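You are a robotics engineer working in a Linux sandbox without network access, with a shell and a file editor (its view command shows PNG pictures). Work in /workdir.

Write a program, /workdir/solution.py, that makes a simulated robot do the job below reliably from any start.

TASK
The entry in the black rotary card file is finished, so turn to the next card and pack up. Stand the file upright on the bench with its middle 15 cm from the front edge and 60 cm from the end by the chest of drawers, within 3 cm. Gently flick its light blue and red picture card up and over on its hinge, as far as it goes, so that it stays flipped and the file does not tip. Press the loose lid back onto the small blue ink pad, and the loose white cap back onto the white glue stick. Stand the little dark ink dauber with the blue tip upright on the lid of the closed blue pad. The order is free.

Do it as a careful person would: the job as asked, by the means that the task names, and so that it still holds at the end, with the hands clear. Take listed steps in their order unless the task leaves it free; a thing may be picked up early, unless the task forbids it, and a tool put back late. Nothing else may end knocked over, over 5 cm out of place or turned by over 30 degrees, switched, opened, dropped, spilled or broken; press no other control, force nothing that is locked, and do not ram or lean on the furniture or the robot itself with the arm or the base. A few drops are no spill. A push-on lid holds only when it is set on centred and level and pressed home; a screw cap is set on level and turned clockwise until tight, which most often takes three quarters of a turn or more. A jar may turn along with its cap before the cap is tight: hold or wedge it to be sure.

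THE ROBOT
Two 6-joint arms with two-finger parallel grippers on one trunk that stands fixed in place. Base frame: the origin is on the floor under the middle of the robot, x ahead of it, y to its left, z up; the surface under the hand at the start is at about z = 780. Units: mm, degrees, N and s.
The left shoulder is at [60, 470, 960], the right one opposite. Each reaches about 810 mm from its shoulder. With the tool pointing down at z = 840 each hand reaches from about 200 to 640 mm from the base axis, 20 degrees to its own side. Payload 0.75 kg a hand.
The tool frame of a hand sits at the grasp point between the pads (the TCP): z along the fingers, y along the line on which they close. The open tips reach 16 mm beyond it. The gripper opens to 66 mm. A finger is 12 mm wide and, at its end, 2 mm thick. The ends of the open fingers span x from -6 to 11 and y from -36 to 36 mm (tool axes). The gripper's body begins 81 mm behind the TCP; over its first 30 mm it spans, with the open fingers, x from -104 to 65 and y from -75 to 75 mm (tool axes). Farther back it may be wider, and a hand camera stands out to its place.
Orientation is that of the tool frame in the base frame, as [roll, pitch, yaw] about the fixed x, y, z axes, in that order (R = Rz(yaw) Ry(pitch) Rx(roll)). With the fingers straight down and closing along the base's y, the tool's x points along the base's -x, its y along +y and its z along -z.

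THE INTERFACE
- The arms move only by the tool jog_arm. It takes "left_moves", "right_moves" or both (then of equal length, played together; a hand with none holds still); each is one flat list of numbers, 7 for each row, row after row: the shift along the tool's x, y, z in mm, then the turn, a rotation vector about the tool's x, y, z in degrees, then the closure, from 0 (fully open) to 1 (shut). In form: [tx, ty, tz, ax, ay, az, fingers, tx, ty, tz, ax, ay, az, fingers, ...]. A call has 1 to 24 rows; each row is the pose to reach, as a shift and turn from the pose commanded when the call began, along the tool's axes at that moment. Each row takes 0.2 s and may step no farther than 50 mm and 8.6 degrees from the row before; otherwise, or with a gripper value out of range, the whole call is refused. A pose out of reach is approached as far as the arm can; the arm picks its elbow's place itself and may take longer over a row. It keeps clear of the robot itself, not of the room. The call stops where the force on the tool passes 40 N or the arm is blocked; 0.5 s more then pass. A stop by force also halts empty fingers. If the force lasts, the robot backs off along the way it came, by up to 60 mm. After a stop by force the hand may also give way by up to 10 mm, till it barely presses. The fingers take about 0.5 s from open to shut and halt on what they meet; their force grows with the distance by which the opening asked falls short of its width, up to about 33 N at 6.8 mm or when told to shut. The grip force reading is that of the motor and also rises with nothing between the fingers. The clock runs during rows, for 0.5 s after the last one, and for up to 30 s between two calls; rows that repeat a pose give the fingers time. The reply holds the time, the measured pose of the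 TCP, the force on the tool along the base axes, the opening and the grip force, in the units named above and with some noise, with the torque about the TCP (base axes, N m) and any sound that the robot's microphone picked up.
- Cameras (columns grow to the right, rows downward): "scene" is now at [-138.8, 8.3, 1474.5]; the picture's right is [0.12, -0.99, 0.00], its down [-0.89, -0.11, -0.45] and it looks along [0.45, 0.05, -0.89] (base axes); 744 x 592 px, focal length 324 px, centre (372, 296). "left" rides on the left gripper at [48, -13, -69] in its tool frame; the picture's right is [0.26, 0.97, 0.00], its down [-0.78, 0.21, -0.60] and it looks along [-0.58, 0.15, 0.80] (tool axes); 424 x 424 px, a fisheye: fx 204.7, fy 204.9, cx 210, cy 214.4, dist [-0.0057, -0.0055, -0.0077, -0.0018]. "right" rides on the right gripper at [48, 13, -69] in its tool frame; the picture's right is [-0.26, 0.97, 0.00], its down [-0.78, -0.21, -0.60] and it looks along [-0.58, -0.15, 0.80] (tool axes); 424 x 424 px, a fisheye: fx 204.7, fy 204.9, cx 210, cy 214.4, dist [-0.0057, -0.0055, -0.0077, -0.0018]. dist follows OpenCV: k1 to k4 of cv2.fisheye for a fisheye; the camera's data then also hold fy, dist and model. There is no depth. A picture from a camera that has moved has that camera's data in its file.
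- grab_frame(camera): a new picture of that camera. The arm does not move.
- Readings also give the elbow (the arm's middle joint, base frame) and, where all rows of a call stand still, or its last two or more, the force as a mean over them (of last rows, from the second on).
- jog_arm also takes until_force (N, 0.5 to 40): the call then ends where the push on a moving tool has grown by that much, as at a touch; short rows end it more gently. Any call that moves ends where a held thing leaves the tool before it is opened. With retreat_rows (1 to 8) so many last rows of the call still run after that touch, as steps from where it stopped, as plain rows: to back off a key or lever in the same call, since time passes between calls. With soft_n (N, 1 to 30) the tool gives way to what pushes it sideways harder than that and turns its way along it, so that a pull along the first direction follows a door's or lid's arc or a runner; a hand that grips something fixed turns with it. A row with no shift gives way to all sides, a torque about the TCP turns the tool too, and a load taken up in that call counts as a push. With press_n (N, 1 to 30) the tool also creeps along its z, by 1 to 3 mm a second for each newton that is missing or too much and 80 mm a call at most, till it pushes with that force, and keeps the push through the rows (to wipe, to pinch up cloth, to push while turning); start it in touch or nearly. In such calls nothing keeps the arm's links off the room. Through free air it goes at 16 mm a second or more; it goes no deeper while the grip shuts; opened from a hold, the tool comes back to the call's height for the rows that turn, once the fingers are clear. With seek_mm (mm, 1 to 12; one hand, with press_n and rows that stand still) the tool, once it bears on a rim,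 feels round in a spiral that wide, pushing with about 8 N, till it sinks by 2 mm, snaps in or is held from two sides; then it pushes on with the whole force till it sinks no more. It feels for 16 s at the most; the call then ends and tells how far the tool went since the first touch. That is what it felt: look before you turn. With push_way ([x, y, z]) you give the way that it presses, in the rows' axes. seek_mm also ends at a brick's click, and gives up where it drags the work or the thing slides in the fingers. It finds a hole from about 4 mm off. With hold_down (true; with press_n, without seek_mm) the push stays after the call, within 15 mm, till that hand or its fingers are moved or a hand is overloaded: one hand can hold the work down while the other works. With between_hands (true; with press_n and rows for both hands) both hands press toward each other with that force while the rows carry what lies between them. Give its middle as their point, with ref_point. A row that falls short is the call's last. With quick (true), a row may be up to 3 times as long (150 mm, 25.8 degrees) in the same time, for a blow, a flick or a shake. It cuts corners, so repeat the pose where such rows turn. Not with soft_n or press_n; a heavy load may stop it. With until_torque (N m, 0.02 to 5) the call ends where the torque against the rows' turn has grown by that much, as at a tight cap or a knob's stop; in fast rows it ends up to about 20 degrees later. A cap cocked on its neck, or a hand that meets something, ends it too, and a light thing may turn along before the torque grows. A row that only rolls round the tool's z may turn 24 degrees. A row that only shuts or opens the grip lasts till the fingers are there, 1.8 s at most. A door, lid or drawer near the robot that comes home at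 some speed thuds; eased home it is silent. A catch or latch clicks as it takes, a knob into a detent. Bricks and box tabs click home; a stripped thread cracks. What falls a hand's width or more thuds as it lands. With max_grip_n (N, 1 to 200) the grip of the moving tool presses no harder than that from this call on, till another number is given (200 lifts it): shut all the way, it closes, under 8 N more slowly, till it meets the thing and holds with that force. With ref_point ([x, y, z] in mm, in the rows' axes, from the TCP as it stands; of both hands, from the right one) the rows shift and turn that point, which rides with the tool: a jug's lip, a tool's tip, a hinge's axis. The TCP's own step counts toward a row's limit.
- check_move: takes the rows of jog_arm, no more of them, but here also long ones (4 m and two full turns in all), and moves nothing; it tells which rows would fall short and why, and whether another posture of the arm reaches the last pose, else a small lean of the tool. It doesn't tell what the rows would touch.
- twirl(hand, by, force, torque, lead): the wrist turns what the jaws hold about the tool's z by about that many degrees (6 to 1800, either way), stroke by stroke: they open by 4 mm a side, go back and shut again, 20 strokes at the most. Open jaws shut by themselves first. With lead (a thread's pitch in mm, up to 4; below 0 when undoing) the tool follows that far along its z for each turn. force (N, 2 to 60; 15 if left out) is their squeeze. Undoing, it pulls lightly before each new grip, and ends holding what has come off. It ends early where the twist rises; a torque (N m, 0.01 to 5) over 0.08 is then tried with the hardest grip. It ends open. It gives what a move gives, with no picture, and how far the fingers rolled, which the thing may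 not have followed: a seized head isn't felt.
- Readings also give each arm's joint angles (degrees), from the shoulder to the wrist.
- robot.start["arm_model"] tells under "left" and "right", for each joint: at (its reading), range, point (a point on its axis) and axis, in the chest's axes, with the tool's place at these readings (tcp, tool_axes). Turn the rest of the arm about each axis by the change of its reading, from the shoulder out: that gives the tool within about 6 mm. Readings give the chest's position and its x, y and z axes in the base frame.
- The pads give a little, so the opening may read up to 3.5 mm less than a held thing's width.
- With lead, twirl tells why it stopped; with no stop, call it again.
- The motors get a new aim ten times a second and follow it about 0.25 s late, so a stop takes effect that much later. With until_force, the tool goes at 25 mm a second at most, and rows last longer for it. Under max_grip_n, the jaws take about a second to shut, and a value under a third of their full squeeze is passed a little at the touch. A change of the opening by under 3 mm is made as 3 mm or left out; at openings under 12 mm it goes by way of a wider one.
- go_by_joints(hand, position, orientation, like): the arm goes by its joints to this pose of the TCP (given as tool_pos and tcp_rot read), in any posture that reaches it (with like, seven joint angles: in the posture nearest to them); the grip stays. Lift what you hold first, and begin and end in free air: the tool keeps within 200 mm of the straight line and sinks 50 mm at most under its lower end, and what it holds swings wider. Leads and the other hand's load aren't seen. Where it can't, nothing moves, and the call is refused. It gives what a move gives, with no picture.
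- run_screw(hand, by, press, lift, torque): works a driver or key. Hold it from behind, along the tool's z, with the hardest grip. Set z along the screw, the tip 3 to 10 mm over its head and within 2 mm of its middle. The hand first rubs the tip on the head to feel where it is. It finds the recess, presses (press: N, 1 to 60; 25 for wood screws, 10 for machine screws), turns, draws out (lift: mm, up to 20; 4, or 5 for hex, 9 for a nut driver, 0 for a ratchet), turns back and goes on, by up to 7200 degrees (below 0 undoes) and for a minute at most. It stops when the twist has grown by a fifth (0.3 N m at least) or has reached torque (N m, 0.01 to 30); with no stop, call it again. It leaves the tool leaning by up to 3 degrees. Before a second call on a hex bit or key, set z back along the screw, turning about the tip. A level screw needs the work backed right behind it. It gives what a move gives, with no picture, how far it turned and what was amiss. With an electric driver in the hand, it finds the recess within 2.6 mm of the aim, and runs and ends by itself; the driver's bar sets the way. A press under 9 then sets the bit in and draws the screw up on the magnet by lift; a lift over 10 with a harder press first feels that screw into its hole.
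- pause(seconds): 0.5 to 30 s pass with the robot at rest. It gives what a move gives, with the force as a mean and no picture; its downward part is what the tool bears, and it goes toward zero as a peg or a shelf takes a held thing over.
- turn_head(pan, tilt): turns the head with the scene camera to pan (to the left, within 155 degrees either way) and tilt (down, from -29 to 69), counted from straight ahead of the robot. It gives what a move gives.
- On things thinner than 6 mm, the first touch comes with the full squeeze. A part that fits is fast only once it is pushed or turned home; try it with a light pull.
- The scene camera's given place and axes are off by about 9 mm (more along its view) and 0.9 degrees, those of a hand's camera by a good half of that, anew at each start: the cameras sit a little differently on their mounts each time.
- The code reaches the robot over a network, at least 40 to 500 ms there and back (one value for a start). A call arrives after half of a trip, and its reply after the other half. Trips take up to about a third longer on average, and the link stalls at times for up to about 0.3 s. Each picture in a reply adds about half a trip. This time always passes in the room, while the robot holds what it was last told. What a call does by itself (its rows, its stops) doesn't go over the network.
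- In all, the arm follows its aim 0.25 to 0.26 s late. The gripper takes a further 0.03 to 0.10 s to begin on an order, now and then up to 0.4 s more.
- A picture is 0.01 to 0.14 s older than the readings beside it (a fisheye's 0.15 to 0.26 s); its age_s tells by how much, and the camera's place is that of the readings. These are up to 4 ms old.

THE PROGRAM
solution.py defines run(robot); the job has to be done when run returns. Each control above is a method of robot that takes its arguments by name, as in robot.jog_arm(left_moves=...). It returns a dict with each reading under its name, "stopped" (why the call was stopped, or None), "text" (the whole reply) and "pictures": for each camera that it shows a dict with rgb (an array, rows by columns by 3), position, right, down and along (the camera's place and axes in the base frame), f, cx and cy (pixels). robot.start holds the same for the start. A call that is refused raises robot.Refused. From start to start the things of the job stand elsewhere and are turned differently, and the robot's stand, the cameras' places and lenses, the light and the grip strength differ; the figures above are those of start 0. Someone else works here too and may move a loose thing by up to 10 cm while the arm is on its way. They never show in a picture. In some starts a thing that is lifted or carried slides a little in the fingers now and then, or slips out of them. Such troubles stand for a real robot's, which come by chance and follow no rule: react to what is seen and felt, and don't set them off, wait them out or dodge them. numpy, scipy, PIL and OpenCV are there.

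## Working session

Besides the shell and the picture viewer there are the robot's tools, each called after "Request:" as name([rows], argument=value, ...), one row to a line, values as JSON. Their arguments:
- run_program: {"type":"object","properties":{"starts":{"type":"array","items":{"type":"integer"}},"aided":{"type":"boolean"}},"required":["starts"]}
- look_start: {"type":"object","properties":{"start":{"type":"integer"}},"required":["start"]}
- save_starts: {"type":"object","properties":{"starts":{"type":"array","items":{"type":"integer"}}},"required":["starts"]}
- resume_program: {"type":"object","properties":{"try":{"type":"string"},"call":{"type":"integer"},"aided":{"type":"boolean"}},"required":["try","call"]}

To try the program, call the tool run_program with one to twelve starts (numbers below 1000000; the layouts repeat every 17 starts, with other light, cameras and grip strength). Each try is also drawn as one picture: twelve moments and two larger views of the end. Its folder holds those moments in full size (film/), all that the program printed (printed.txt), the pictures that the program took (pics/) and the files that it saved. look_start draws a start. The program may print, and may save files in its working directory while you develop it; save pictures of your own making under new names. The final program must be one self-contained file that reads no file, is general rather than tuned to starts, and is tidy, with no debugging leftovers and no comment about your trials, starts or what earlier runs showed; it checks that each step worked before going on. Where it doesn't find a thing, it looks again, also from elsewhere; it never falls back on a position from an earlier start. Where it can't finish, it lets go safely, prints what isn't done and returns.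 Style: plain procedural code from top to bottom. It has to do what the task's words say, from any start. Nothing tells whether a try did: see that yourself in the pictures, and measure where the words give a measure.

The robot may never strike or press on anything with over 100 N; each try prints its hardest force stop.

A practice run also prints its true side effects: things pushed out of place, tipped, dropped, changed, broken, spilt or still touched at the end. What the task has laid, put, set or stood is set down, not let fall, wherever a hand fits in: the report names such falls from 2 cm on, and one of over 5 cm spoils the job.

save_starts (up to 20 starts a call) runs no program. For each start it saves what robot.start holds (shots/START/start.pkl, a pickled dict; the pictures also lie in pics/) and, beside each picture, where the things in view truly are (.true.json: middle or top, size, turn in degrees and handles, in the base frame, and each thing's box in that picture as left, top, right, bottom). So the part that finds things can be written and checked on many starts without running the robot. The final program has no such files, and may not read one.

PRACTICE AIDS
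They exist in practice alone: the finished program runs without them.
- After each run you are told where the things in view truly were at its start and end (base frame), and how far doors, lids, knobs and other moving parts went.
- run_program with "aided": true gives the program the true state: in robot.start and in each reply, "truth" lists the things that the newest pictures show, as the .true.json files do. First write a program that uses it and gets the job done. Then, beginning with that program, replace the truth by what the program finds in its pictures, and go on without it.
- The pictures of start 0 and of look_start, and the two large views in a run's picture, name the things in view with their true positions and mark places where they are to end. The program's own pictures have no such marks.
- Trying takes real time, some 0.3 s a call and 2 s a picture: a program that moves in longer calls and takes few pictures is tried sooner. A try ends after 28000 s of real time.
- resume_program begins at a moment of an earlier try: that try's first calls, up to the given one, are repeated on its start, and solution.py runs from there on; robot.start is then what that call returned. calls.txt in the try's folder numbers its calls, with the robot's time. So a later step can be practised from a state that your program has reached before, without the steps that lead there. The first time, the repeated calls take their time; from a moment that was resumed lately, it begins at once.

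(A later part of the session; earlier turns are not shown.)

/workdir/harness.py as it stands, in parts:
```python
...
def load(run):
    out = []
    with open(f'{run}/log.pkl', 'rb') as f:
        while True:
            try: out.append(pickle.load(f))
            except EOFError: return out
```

View /workdir/v/a.png

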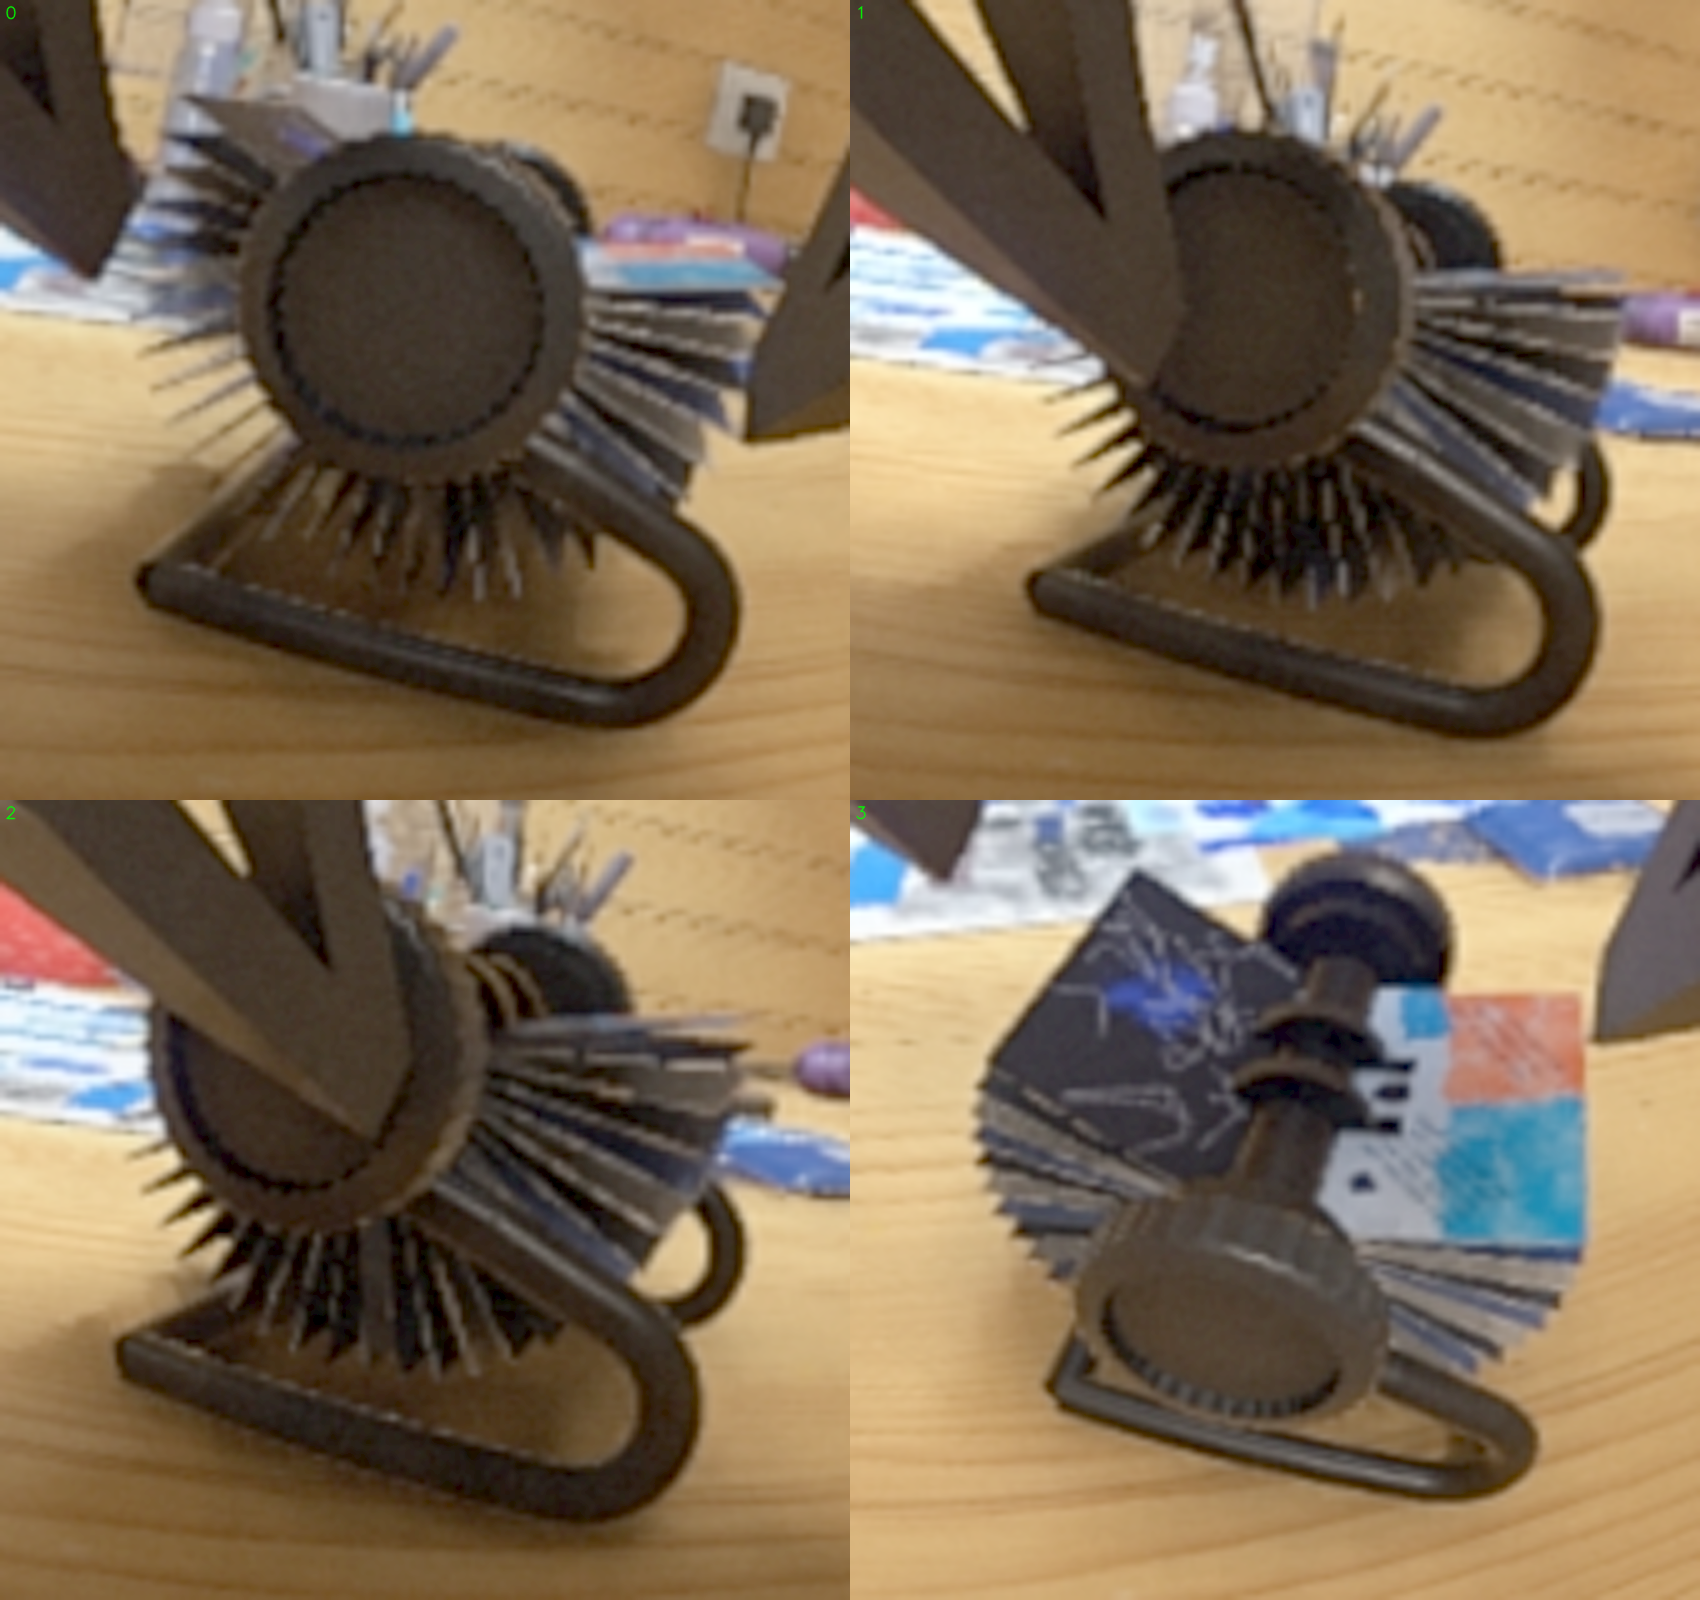

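View /workdir/v/b.png

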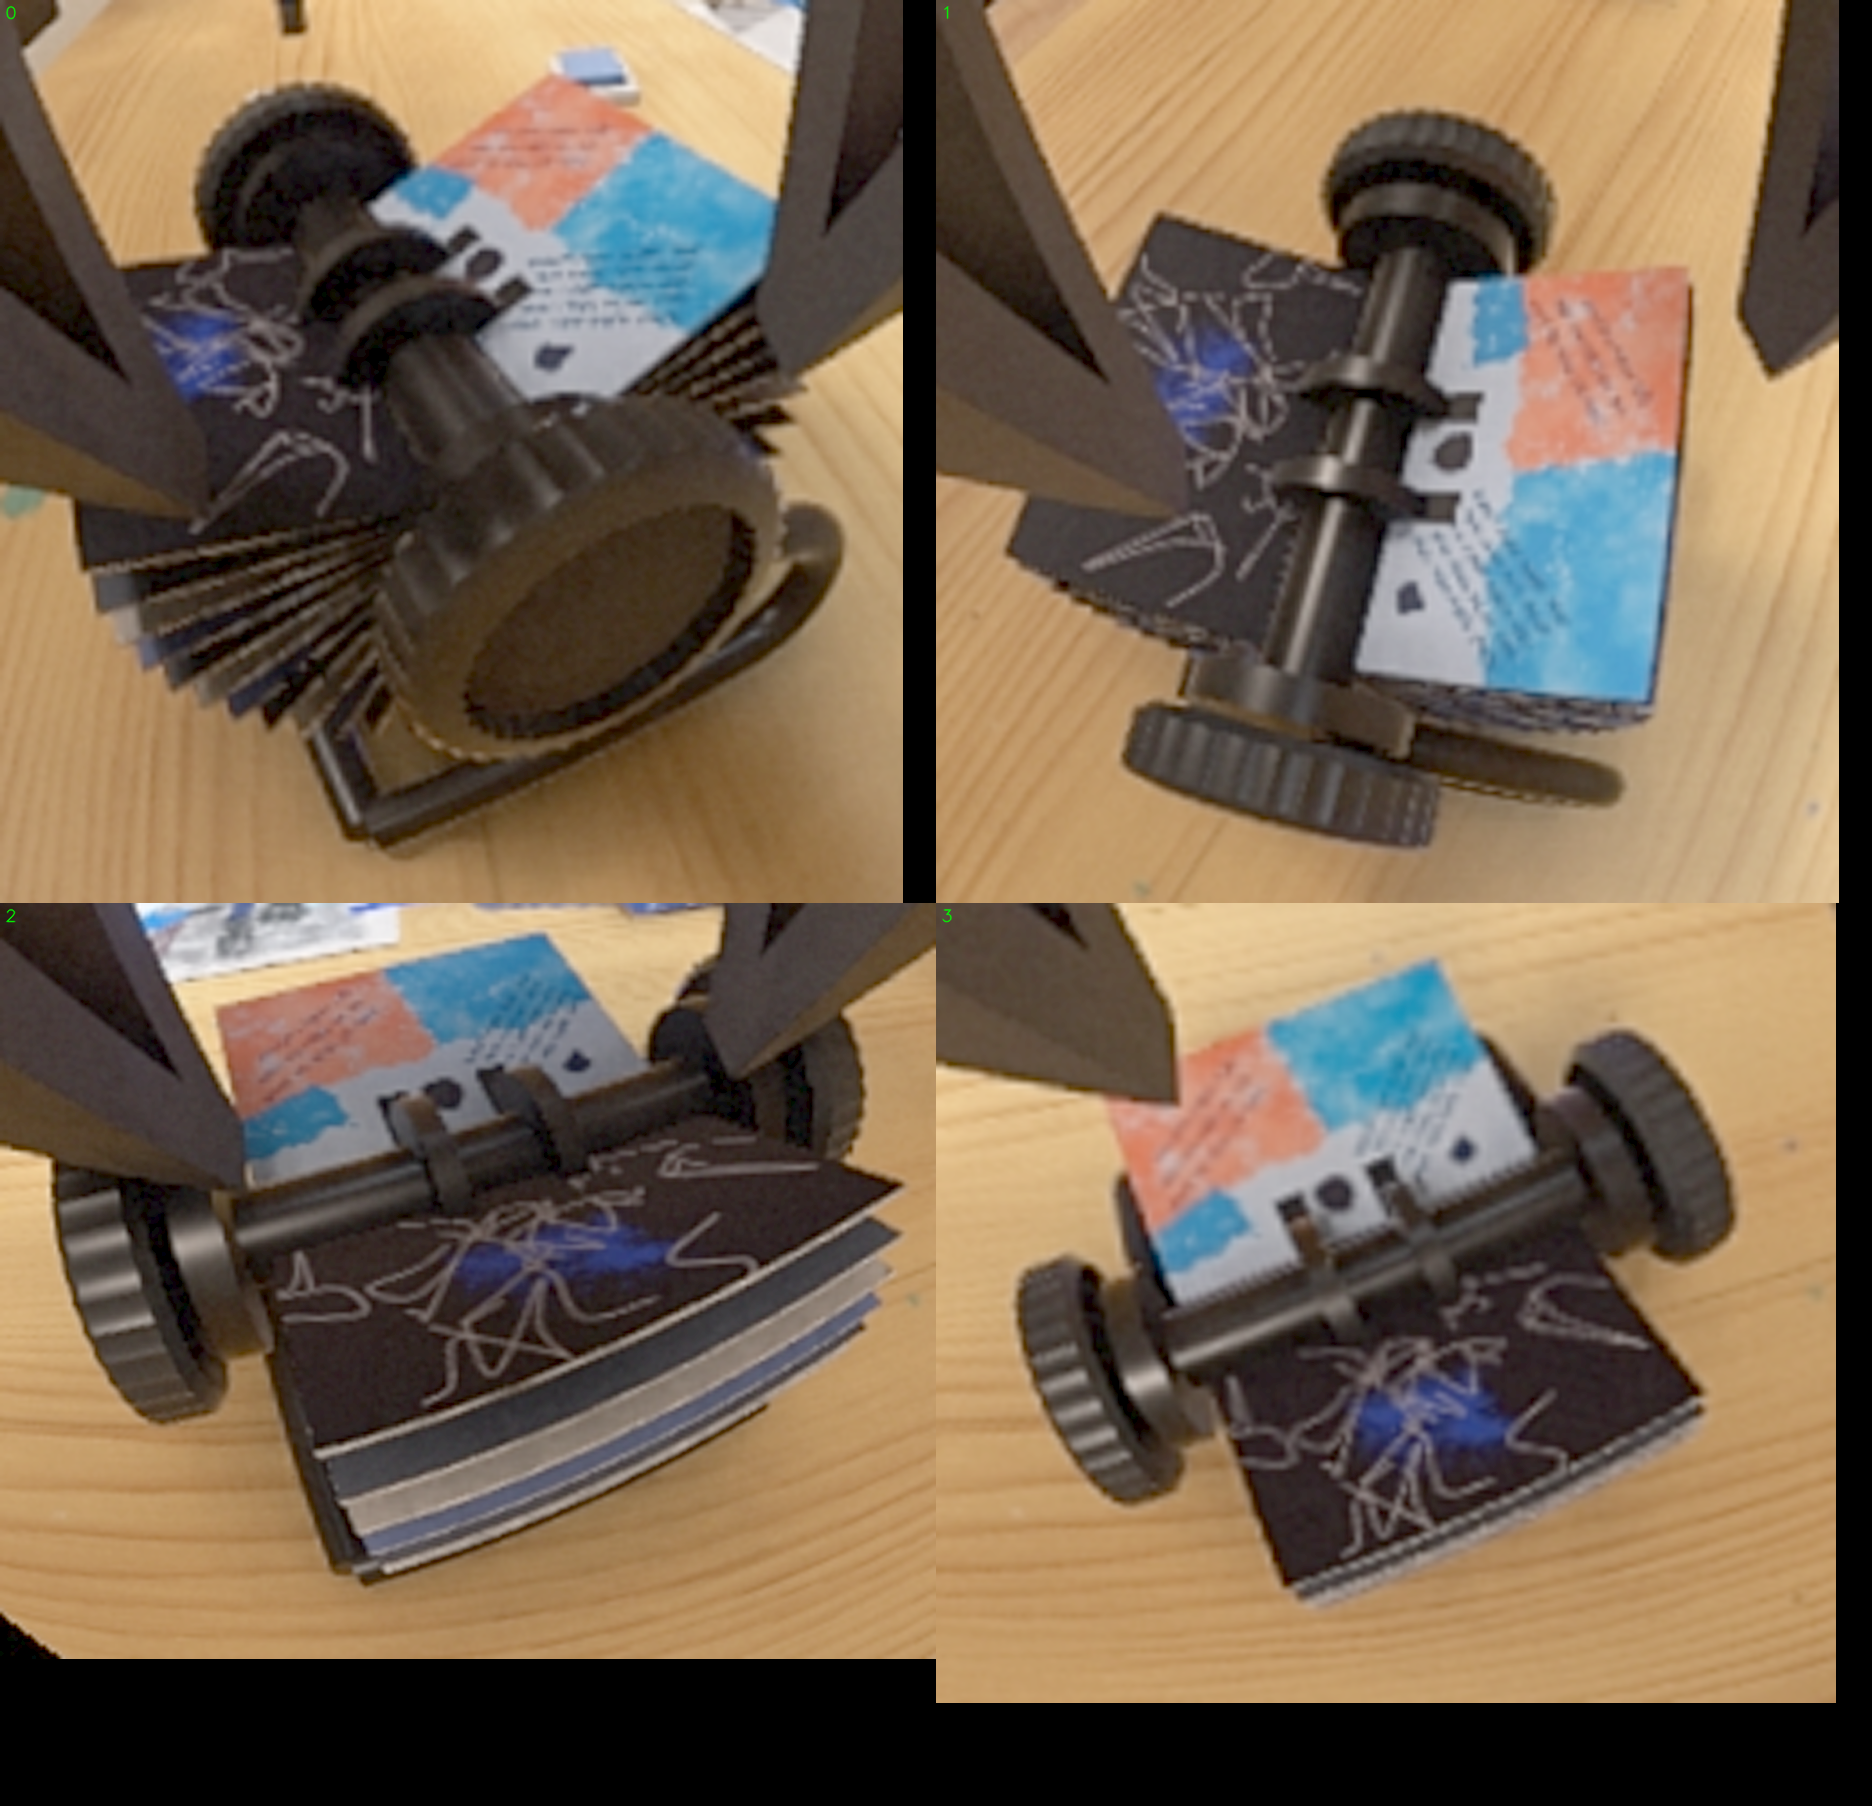

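```bash
cd /workdir; cat > kin.py <<'EOF'
import numpy as np
from scipy.spatial.transform import Rotation as Rot
J=[0,1,3,4,5,6]
def rv(v): return Rot.from_rotvec(v).as_matrix()
class Arm:
    def __init__(s,start,h):
        m=start['arm_model'][h]; s.q0=np.array(m['at'])[J]; s.P=np.array(m['point'])[J]+start['chest position']; s.A=np.array(m['axis'])[J]
        s.A/=np.linalg.norm(s.A,axis=1)[:,None]
        s.p=np.array(m['tcp'])+start['chest position']; u,_,vt=np.linalg.svd(np.array(m['tool_axes']).T); s.R=u@vt; s.rng=np.array(m['range'])[J]
    def fk(s,q):
        R=np.eye(3); t=np.zeros(3); ax=[]; pt=[]
        for a,p,d in zip(s.A,s.P,np.radians(q-s.q0)):
            ax.append(R@a); pt.append(R@p+t); Q=rv(a*d); t=t+R@(p-Q@p); R=R@Q
        p=R@s.p+t; ax=np.array(ax); pt=np.array(pt)
        return p,R@s.R,np.vstack([np.cross(ax,p-pt).T*np.pi/180,ax.T])
    def ik(s,p,R,q):
        q=np.array(q,float)
        for i in range(30):
            p1,R1,Jm=s.fk(q); e=np.r_[p-p1,Rot.from_matrix(R@R1.T).as_rotvec(degrees=True)]
            if np.abs(e).max()<1e-3: break
            d=np.linalg.solve(Jm.T@Jm+1e-4*np.eye(6),Jm.T@e); q+=d*min(1,15/np.abs(d).max())
        return q
EOF
python3 -c "
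from dev import *; from harness import load; from kin import *
L=load('runs/003_start10'); st=L[0][2]; h='left'; A=Arm(st,h)
p=np.array(st[h+'_tool_pos']); R=Rot.from_euler('xyz',st[h+'_tcp_rot'],degrees=True).as_matrix()
qp=np.array(st[h+'_joint angles'])[J]
for i,(n,kw,r) in enumerate(L):
    if n!='jog_arm' or h+'_moves' not in kw: continue
    m=np.array(kw[h+'_moves']).reshape(-1,7)[-1]
    p=p+R@m[:3]; R=R@rv(np.radians(m[3:6]))
    q=np.array(r[h+'_joint angles'])[J]
    pf,Rf,Jm=A.fk(q); pm=np.array(r[h+'_tool_pos']); Rm=Rot.from_euler('xyz',r[h+'_tcp_rot'],degrees=True).as_matrix()
    qm=A.ik(pm,Rm,q); qc=A.ik(p,R,q)
    tau=Jm[:3].T@np.array(r[h+'_force'])*180/np.pi/1000+Jm[3:].T@np.array(r[h+'_moment'])
    print(i,'fkerr',pf-pm,'dq',np.round(qm-qp,1),'cmd-meas',qc-qm,'tau',tau); qp=qm
"
```

```text
2 fkerr [ 0.65 -0.19  0.14] dq [-47.2 -38.5  33.8   0.4   4.4 -47.1] cmd-meas [ 0.12 -0.53  0.37 -0.44 -0.31  0.09] tau [ 0.24 -0.2  -4.15  0.16 -2.43  0.04]
5 fkerr [ 0.58 -0.09  0.2 ] dq [ 46.6  44.8 -27.6 -11.2 -40.2  21.8] cmd-meas [ 0.08  0.97 -1.3  -0.15 -0.04 -0.44] tau [-0.74  1.09  5.03  0.24  3.58  0.08]
7 fkerr [-0.12 -0.4  -0.12] dq [  0.8   1.    8.8  -6.5 -14.6   7.1] cmd-meas [-0.04  0.94  0.02 -0.08 -0.42 -0.57] tau [-0.44 -2.75 -2.31 -0.31 -0.49 -0.01]
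9 fkerr [ 0.13  0.2  -0.53] dq [  4.5  -2.7  22.3 -54.  -19.2  56.8] cmd-meas [ 0.04 -1.71  0.8  -0.87 -0.66  0.28] tau [ 0.86  2.41 -2.41 -0.21 -1.03  0.07]
11 fkerr [-0.07  0.01 -0.52] dq [  0.5   3.7   2.7 -35.7   1.5  36.9] cmd-meas [-0.03  0.4   0.69 -1.57 -0.01  0.74] tau [-0.35 -2.53 -2.45 -0.31  0.29  0.02]
13 fkerr [ 0.38  0.43 -0.41] dq [ -5.7   0.1   2.7 -12.9  -2.7   8.2] cmd-meas [-0.29 -1.14  0.77 -1.08 -0.12  0.73] tau [ 0.71  1.63 -2.29 -0.25 -0.03  0.05]
15 fkerr [ 0.05 -0.06  0.04] dq [ 10.2   2.7  -6.9  21.5   5.  -14.9] cmd-meas [ 0.29  0.55 -1.05  1.74  0.18 -1.67] tau [-1.21 -0.93  3.04  0.46  0.57 -0.06]
17 fkerr [ 0.63 -0.02  0.45] dq [ -0.3   3.9  -8.3   9.6  -0.3 -11. ] cmd-meas [-0.35  0.68 -0.77  0.4  -0.39 -0.43] tau [-0.35 -1.11  2.83  0.41  1.13 -0.05]
19 fkerr [ 0.21 -0.35  0.08] dq [ -3.4  -3.7 -21.   69.5  23.6 -72.2] cmd-meas [-0.29 -1.48 -0.6   0.8   0.25 -0.4 ] tau [ 0.41  4.31  3.1   0.42  0.65 -0.04]
21 fkerr [ 0.5   0.1  -0.13] dq [ -28.8   26.9  -52.4   49.3   48.4 -124.5] cmd-meas [-0.06  1.4  -2.18 -0.03  1.16 -0.1 ] tau [ 3.09  2.73  4.75 -0.12  5.1  -0.  ]
23 fkerr [0.42 0.   0.4 ] dq [ -2.5   2.4  11.6   9.4  -9.4 -10.7] cmd-meas [-0.36  0.2   1.01  0.4  -0.5  -0.78] tau [-0.17 -2.67 -1.91  0.53 -0.54  0.02]
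25 fkerr [ 0.6   0.22 -0.24] dq [-1.   2.9  2.7  5.5 -2.7 -5.1] cmd-meas [-0.16  0.54  0.04  0.06 -0.01 -0.11] tau [-0.18 -2.83 -2.19  0.72 -0.71  0.02]
27 fkerr [ 0.42 -0.15 -0.43] dq [  3.3  -3.5 -17.4 -14.7  13.8  16.2] cmd-meas [ 0.14 -0.44  0.89 -0.24 -0.55 -0.48] tau [ 2.57  2.    3.92  0.16  4.67 -0.04]
28 fkerr [-0.02 -0.09 -0.22] dq [ -6.4 -46.8  84.8 -29.5 -36.6  78.6] cmd-meas [-0.11 -1.17  0.16 -0.9   0.1   0.53] tau [ 0.38 -0.37 -4.7   0.34 -2.64  0.02]
30 fkerr [ 0.04  0.13 -0.29] dq [ 0.  -0.1  0.1 -0.4 -0.   0.1] cmd-meas [-0.13 -1.11  0.02 -0.54  0.11  0.44] tau [-0.09  0.06 -4.05  0.08 -2.39  0.  ]
32 fkerr [ 0.01 -0.13  0.1 ] dq [-0.  -0.1  0.1  0.  -0.3  0.2] cmd-meas [-0.12 -1.03 -0.13 -0.58  0.39  0.27] tau [ 0.23  0.53 -3.56  0.01 -2.49 -0.05]
34 fkerr [ 0.11  0.13 -0.09] dq [-0.1  0.  -0.   0.2  0.2 -0.3] cmd-meas [-0.06 -1.03 -0.09 -0.79  0.22  0.53] tau [ 0.62  1.02 -1.2   0.19 -1.57 -0.02]
36 fkerr [ 0.13 -0.01 -0.29] dq [-0.  -0.   0.  -0.2 -0.   0.1] cmd-meas [-0.05 -0.98 -0.11 -0.56  0.22  0.42] tau [-0.1   0.3  -3.5   0.13 -2.2   0.06]
38 fkerr [ 0.02 -0.22  0.55] dq [-0.  -0.   0.1 -0.  -0.1 -0. ] cmd-meas [-0.02 -0.97 -0.18 -0.56  0.27  0.46] tau [-0.09  1.73  0.28  0.08 -0.92  0.04]
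40 fkerr [ 0.45 -0.23  0.21] dq [ 0.  -0.  -0.3 -0.   0.5  0. ] cmd-meas [-0.17 -0.62 -0.29 -0.54 -0.06  0.3 ] tau [-0.1   2.45  3.37  0.06  0.75  0.03]
41 fkerr [-0.06 -0.16 -0.14] dq [-0.1 -0.  -0.6  0.1  0.1 -0.1] cmd-meas [-0.23 -0.31 -0.16 -0.62 -0.01  0.27] tau [0.08 1.77 4.06 0.18 1.5  0.08]
42 fkerr [ 0.04 -0.36  0.29] dq [-0.1  0.  -0.3 -0.   0.3 -0. ] cmd-meas [-0.22 -0.01 -0.27 -0.62 -0.2   0.18] tau [0.01 1.73 3.99 0.12 1.49 0.05]
43 fkerr [ 0.06 -0.14 -0.05] dq [-0.2 -0.  -0.3 -0.1  0.1 -0.2] cmd-meas [-0.1   0.32 -0.37 -0.55 -0.12  0.26] tau [0.36 1.52 4.51 0.27 1.94 0.06]
44 fkerr [ 0.42 -0.1   0.23] dq [-0.2  0.  -0.3  0.   0.1 -0.3] cmd-meas [-0.02  0.59 -0.52 -0.58 -0.05  0.45] tau [0.39 0.88 4.62 0.17 2.44 0.04]
45 fkerr [ 0.22 -0.1   0.23] dq [-0.   0.  -0.  -0.   0.   0.1] cmd-meas [ 0.1   0.26 -0.04 -0.58 -0.19  0.48] tau [ 0.22  0.34  1.61 -0.    0.81 -0.04]
46 fkerr [ 0.22 -0.1   0.23] dq [0. 0. 0. 0. 0. 0.] cmd-meas [ 0.22 -0.05  0.4  -0.58 -0.32  0.59] tau [ 0.06 -0.34 -1.15 -0.07 -0.74 -0.04]
47 fkerr [ 0.56 -0.36  0.51] dq [ 0.1 -0.   0.3 -0.  -0.1  0.1] cmd-meas [ 0.23 -0.31  0.51 -0.55 -0.37  0.6 ] tau [-0.45 -0.71 -2.88 -0.28 -1.36 -0.06]
48 fkerr [ 0.39 -0.07  0.43] dq [ 0.  -0.   0.5  0.1 -0.2 -0. ] cmd-meas [ 0.35 -0.61  0.44 -0.61 -0.32  0.74] tau [-0.3  -0.92 -4.08 -0.2  -1.94 -0.07]
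49 fkerr [ 0.31 -0.06  0.01] dq [ 0.1 -0.   0.6 -0.1 -0.1  0.2] cmd-meas [ 0.34 -0.88  0.32 -0.55 -0.31  0.71] tau [-0.28 -0.73 -4.84 -0.25 -2.53 -0.08]
50 fkerr [ 0.54 -0.34 -0.08] dq [ 0.2 -0.1  0.5  0.1 -0.1  0.2] cmd-meas [ 0.22 -1.13  0.29 -0.62 -0.34  0.62] tau [-0.71  0.19 -4.62 -0.38 -2.8  -0.01]
51 fkerr [ 0.11 -0.41 -0.13] dq [ 0.1 -0.4  0.4  0.  -0.1  0. ] cmd-meas [ 0.29 -0.99  0.31 -0.64 -0.4   0.7 ] tau [-0.14  0.13 -4.47 -0.1  -2.8  -0.04]
52 fkerr [-0.21 -0.36 -0.45] dq [ 0.2 -0.2  0.4  0.  -0.1  0.1] cmd-meas [ 0.22 -1.06  0.35 -0.64 -0.38  0.73] tau [-0.46 -0.19 -4.93 -0.2  -2.82  0.01]
53 fkerr [-0.05 -0.4   0.23] dq [ 0.  -0.   0.1  0.  -0.1  0. ] cmd-meas [ 0.09 -0.75 -0.19 -0.64 -0.14  0.61] tau [-0.25  1.81  1.48 -0.21  0.14 -0.04]
54 fkerr [-0.12 -0.27  0.12] dq [ 0.1  0.  -0.2 -0.1  0.   0.1] cmd-meas [-0.08 -0.45 -0.39 -0.56 -0.04  0.4 ] tau [0.39 2.23 3.43 0.13 1.03 0.02]
55 fkerr [0.13 0.18 0.07] dq [-0.  -0.  -0.5  0.1  0.1 -0.1] cmd-meas [-0.15 -0.13 -0.32 -0.62 -0.02  0.35] tau [0.47 1.62 3.58 0.16 1.26 0.02]
56 fkerr [ 0.33 -0.19  0.02] dq [-0.3 -0.1 -0.   0.  -0.  -0.4] cmd-meas [-0.09 -0.2  -0.11 -0.63 -0.07  0.42] tau [ 0.35  0.19 -0.42  0.12 -0.29  0.  ]
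57 fkerr [0.55 0.39 0.22] dq [-0.2  0.   0.  -0.  -0.  -0.2] cmd-meas [-0.18 -0.35  0.04 -0.63 -0.08  0.33] tau [ 0.16  0.06 -1.33  0.07 -0.8   0.02]
58 fkerr [ 0.37 -0.14  0.32] dq [-0.4  0.   0.  -0.  -0.  -0.4] cmd-meas [-0.08 -0.47  0.2  -0.63 -0.12  0.42] tau [ 0.32 -0.77 -3.04  0.11 -1.26 -0.01]
59 fkerr [ 0.27 -0.34  0.22] dq [-0.3 -0.   0.2 -0.  -0.1 -0.3] cmd-meas [-0.05 -0.59  0.19 -0.61 -0.09  0.45] tau [ 0.8  -0.71 -3.82  0.37 -1.91  0.02]
60 fkerr [0.3  0.03 0.22] dq [-0.3  0.  -0.  -0.   0.  -0.3] cmd-meas [-0.   -0.73  0.38 -0.61 -0.14  0.5 ] tau [ 0.55 -0.28 -2.51  0.25 -1.53  0.02]
61 fkerr [-0.27 -0.05 -0.23] dq [-0. -0.  0. -0. -0. -0.] cmd-meas [ 0.34 -0.59  0.19 -0.6  -0.09  0.83] tau [-0.28  0.24 -1.15 -0.21 -0.93 -0.05]
62 fkerr [-0.26  0.17 -0.43] dq [ 0.3 -0.  -0.   0.   0.   0.3] cmd-meas [ 0.3  -0.46  0.05 -0.61 -0.08  0.8 ] tau [-0.31  0.61  0.02 -0.24 -0.4  -0.06]
63 fkerr [ 0.2  -0.32  0.22] dq [ 0.3  0.   0.   0.  -0.   0.3] cmd-meas [ 0.34 -0.36 -0.14 -0.61  0.01  0.74] tau [-0.27  1.61  2.48 -0.22  0.67 -0.04]
64 fkerr [ 0.23 -0.11 -0.08] dq [ 0.2 -0.1  0.   0.  -0.1  0.2] cmd-meas [ 0.4  -0.16 -0.35 -0.63  0.13  0.81] tau [-0.2   1.39  2.13 -0.16  0.51 -0.03]
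65 fkerr [ 0.11  0.12 -0.48] dq [ 0.3 -0.  -0.1  0.   0.1  0.3] cmd-meas [ 0.37 -0.02 -0.45 -0.63  0.09  0.78] tau [-0.22  1.78  3.47 -0.2   1.1  -0.05]
66 fkerr [-0.12  0.12 -0.38] dq [ 0.3  0.  -0.2  0.   0.1  0.3] cmd-meas [ 0.37  0.06 -0.39 -0.65  0.05  0.79] tau [-0.72  1.58  3.93 -0.41  1.51 -0.03]
67 fkerr [ 0.51 -0.2   0.03] dq [ 0.4 -0.  -0.1  0.  -0.   0.4] cmd-meas [ 0.28  0.21 -0.49 -0.67  0.11  0.71] tau [-0.33  1.27  3.57 -0.22  1.56 -0.02]
68 fkerr [ 0.27  0.06 -0.36] dq [ 0.4  0.  -0.3 -0.1  0.1  0.3] cmd-meas [ 0.2   0.33 -0.38 -0.58  0.08  0.69] tau [-0.32  1.33  4.49 -0.19  2.02 -0.02]
69 fkerr [-0.15  0.29 -0.46] dq [ 0.  0. -0. -0.  0.  0.] cmd-meas [-0.09  0.19 -0.16 -0.58  0.    0.39] tau [ 0.24  0.12  1.11  0.07  0.7  -0.03]
70 fkerr [-0.3  -0.02 -0.56] dq [-0.2 -0.  -0.  -0.   0.  -0.2] cmd-meas [-0.23  0.07  0.04 -0.58 -0.07  0.26] tau [ 0.14  0.01  0.18  0.05 -0.06  0.02]
71 fkerr [-0.14  0.06 -0.36] dq [-0.3  0.   0.   0.  -0.  -0.3] cmd-meas [-0.23 -0.06  0.17 -0.58 -0.08  0.25] tau [0.44 0.15 0.43 0.22 0.07 0.03]
72 fkerr [-0.29 -0.18 -0.36] dq [-0.1  0.  -0.   0.1  0.2 -0.1] cmd-meas [-0.15 -0.26  0.01 -0.66  0.07  0.37] tau [-0.    0.64  0.59 -0.03 -0.21 -0.  ]
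73 fkerr [ 0.13 -0.39  0.11] dq [-0.1  0.  -0.  -0.1  0.4 -0. ] cmd-meas [-0.08 -0.47 -0.14 -0.6   0.03  0.41] tau [0.33 1.51 1.62 0.18 0.05 0.04]
74 fkerr [ 0.36 -0.2  -0.08] dq [ 0.  -0.   0.   0.1  0.3 -0. ] cmd-meas [-0.09 -0.61 -0.33 -0.67  0.05  0.43] tau [0.39 2.26 3.05 0.2  0.59 0.01]
75 fkerr [ 0.09 -0.2  -0.56] dq [-0.  -0.1 -0.  -0.   0.3  0. ] cmd-meas [-0.09 -0.73 -0.49 -0.63  0.14  0.41] tau [0.42 2.79 2.98 0.2  0.29 0.03]
76 fkerr [0.06 0.01 0.21] dq [-0.1  0.  -0.2 -0.   0.4 -0. ] cmd-meas [-0.03 -0.95 -0.44 -0.6   0.11  0.44] tau [ 0.47  3.1   2.65  0.22 -0.03  0.01]
77 fkerr [ 0.51 -0.22  0.46] dq [-0. -0. -0. -0.  0. -0.] cmd-meas [-0.03 -0.77 -0.22 -0.6  -0.3   0.45] tau [-0.01  2.25  2.26 -0.    0.42  0.02]
78 fkerr [ 0.26 -0.38  0.24] dq [-0.1 -0.   0.   0.  -0.3  0. ] cmd-meas [ 0.04 -0.55 -0.05 -0.65 -0.39  0.44] tau [0.14 0.82 0.69 0.07 0.35 0.02]
79 fkerr [ 0.25 -0.1   0.02] dq [ 0.1 -0.  -0.  -0.  -0.4 -0. ] cmd-meas [-0.03 -0.36  0.17 -0.6  -0.39  0.46] tau [-0.04  0.2  -0.69  0.01 -0.21  0.04]
80 fkerr [ 0.22 -0.3   0.12] dq [-0.1  0.   0.   0.  -0.3  0. ] cmd-meas [ 0.03 -0.18  0.33 -0.65 -0.44  0.43] tau [ 0.18 -0.38 -0.88  0.09 -0.06  0.01]
81 fkerr [0.76 0.07 0.11] dq [ 0.  -0.   0.  -0.1 -0.3 -0.1] cmd-meas [ 0.01  0.01  0.5  -0.58 -0.49  0.49] tau [ 0.55 -1.35 -2.56  0.28 -0.74  0.03]
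82 fkerr [ 0.16  0.27 -0.06] dq [-0.   0.   0.2  0.  -0.3  0.1] cmd-meas [ 0.03  0.17  0.46 -0.6  -0.5   0.42] tau [ 0.11 -1.67 -2.63  0.08 -0.62  0.02]
83 fkerr [0.25 0.14 0.35] dq [-0.   0.   0.1  0.1 -0.5 -0.1] cmd-meas [ 0.07  0.34  0.57 -0.66 -0.39  0.5 ] tau [ 0.05 -2.07 -2.44  0.04 -0.32  0.01]
84 fkerr [0.07 0.32 0.25] dq [ 0.   0.1  0.   0.  -0.3 -0. ] cmd-meas [ 0.06  0.4   0.7  -0.68 -0.48  0.5 ] tau [-0.29 -1.72 -1.51 -0.15  0.12  0.01]
85 fkerr [0.27 0.22 0.35] dq [ 0.   0.  -0.  -0.   0.1  0. ] cmd-meas [ 0.06  0.18  0.55 -0.66 -0.21  0.49] tau [-0.05 -1.64 -2.04 -0.04 -0.47 -0.01]
86 fkerr [ 0.32 -0.02  0.44] dq [-0.  -0.1  0.1 -0.   0.  -0. ] cmd-meas [ 0.08  0.06  0.26 -0.65  0.1   0.5 ] tau [ 0.38 -0.65 -1.24  0.16 -0.84  0.01]
87 fkerr [0.23 0.1  0.44] dq [ 0.   0.  -0.  -0.1  0.4  0.1] cmd-meas [ 0.04 -0.14  0.11 -0.58  0.06  0.42] tau [ 0.35  0.53  0.47  0.1  -0.26 -0.  ]
```

```bash
cd /workdir; cat > t1.py <<'EOF'
from dev import *; from harness import load; from kin import *
L=load('runs/003_start10'); st=L[0][2]; h='left'; A=Arm(st,h)
for hyp in 'AB':
  print(hyp)
  p=np.array(st[h+'_tool_pos']); R=Rot.from_euler('xyz',st[h+'_tcp_rot'],degrees=True).as_matrix(); Rm=R.copy()
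  qp=np.array(st[h+'_joint angles'])[J]
  for i,(n,kw,r) in enumerate(L[:31]):
    if n!='jog_arm' or h+'_moves' not in kw: continue
    m=np.array(kw[h+'_moves']).reshape(-1,7)[-1]
    if hyp=='A': p=p+R@m[:3]; R=R@rv(np.radians(m[3:6]))
    else: p=p+Rm@m[:3]; R=rv(np.radians(Rm@m[3:6]))@R
    q=np.array(r[h+'_joint angles'])[J]
    pf,Rf,Jm=A.fk(q); pm=np.array(r[h+'_tool_pos']); Rm=Rot.from_euler('xyz',r[h+'_tcp_rot'],degrees=True).as_matrix()
    qm=A.ik(pm,Rm,q); qc=A.ik(p,R,q)
    print(i,'dq',np.round(qm-qp,1),'cmd-meas',qc-qm); qp=qm
EOF
python3 t1.py
```

```text
A
2 dq [-47.2 -38.5  33.8   0.4   4.4 -47.1] cmd-meas [ 0.12 -0.53  0.37 -0.44 -0.31  0.09]
5 dq [ 46.6  44.8 -27.6 -11.2 -40.2  21.8] cmd-meas [ 0.08  0.97 -1.3  -0.15 -0.04 -0.44]
7 dq [  0.8   1.    8.8  -6.5 -14.6   7.1] cmd-meas [-0.04  0.94  0.02 -0.08 -0.42 -0.57]
9 dq [  4.5  -2.7  22.3 -54.  -19.2  56.8] cmd-meas [ 0.04 -1.71  0.8  -0.87 -0.66  0.28]
11 dq [  0.5   3.7   2.7 -35.7   1.5  36.9] cmd-meas [-0.03  0.4   0.69 -1.57 -0.01  0.74]
13 dq [ -5.7   0.1   2.7 -12.9  -2.7   8.2] cmd-meas [-0.29 -1.14  0.77 -1.08 -0.12  0.73]
15 dq [ 10.2   2.7  -6.9  21.5   5.  -14.9] cmd-meas [ 0.29  0.55 -1.05  1.74  0.18 -1.67]
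17 dq [ -0.3   3.9  -8.3   9.6  -0.3 -11. ] cmd-meas [-0.35  0.68 -0.77  0.4  -0.39 -0.43]
19 dq [ -3.4  -3.7 -21.   69.5  23.6 -72.2] cmd-meas [-0.29 -1.48 -0.6   0.8   0.25 -0.4 ]
21 dq [ -28.8   26.9  -52.4   49.3   48.4 -124.5] cmd-meas [-0.06  1.4  -2.18 -0.03  1.16 -0.1 ]
23 dq [ -2.5   2.4  11.6   9.4  -9.4 -10.7] cmd-meas [-0.36  0.2   1.01  0.4  -0.5  -0.78]
25 dq [-1.   2.9  2.7  5.5 -2.7 -5.1] cmd-meas [-0.16  0.54  0.04  0.06 -0.01 -0.11]
27 dq [  3.3  -3.5 -17.4 -14.7  13.8  16.2] cmd-meas [ 0.14 -0.44  0.89 -0.24 -0.55 -0.48]
28 dq [ -6.4 -46.8  84.8 -29.5 -36.6  78.6] cmd-meas [-0.11 -1.17  0.16 -0.9   0.1   0.53]
30 dq [ 0.  -0.1  0.1 -0.4 -0.   0.1] cmd-meas [-0.13 -1.11  0.02 -0.54  0.11  0.44]
B
2 dq [-47.2 -38.5  33.8   0.4   4.4 -47.1] cmd-meas [ 0.12 -0.53  0.37 -0.44 -0.31  0.09]
5 dq [ 46.6  44.8 -27.6 -11.2 -40.2  21.8] cmd-meas [ 0.22  0.73 -1.15 -0.2  -0.23 -0.04]
7 dq [  0.8   1.    8.8  -6.5 -14.6   7.1] cmd-meas [ 0.16  0.65  0.25 -0.31 -0.59  0.02]
9 dq [  4.5  -2.7  22.3 -54.  -19.2  56.8] cmd-meas [ 0.45 -1.78  0.76 -1.35 -0.21  1.24]
11 dq [  0.5   3.7   2.7 -35.7   1.5  36.9] cmd-meas [ 0.39  0.25  0.84 -1.37  0.52  0.99]
13 dq [ -5.7   0.1   2.7 -12.9  -2.7   8.2] cmd-meas [ 0.15 -1.3   1.09 -1.    0.48  1.16]
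15 dq [ 10.2   2.7  -6.9  21.5   5.  -14.9] cmd-meas [ 0.71  0.5  -0.88  1.47  0.72 -0.93]
17 dq [ -0.3   3.9  -8.3   9.6  -0.3 -11. ] cmd-meas [ 0.04  0.61 -0.58 -0.13  0.11  0.51]
19 dq [ -3.4  -3.7 -21.   69.5  23.6 -72.2] cmd-meas [ 0.15 -1.7  -0.26  0.1   0.18  0.69]
21 dq [ -28.8   26.9  -52.4   49.3   48.4 -124.5] cmd-meas [  0.11   9.37 -18.3    1.18  10.09   5.9 ]
23 dq [ -2.5   2.4  11.6   9.4  -9.4 -10.7] cmd-meas [-0.15  2.42 -3.65  0.33  3.22  2.41]
25 dq [-1.   2.9  2.7  5.5 -2.7 -5.1] cmd-meas [ 0.05  2.64 -4.44 -0.23  3.54  3.19]
27 dq [  3.3  -3.5 -17.4 -14.7  13.8  16.2] cmd-meas [  0.31   6.   -12.19   0.79   6.95   4.72]
28 dq [ -6.4 -46.8  84.8 -29.5 -36.6  78.6] cmd-meas [-0.7  -1.62  0.23  1.32  0.99  0.32]
30 dq [ 0.  -0.1  0.1 -0.4 -0.   0.1] cmd-meas [-0.71 -1.55  0.09  1.68  1.    0.23]
```

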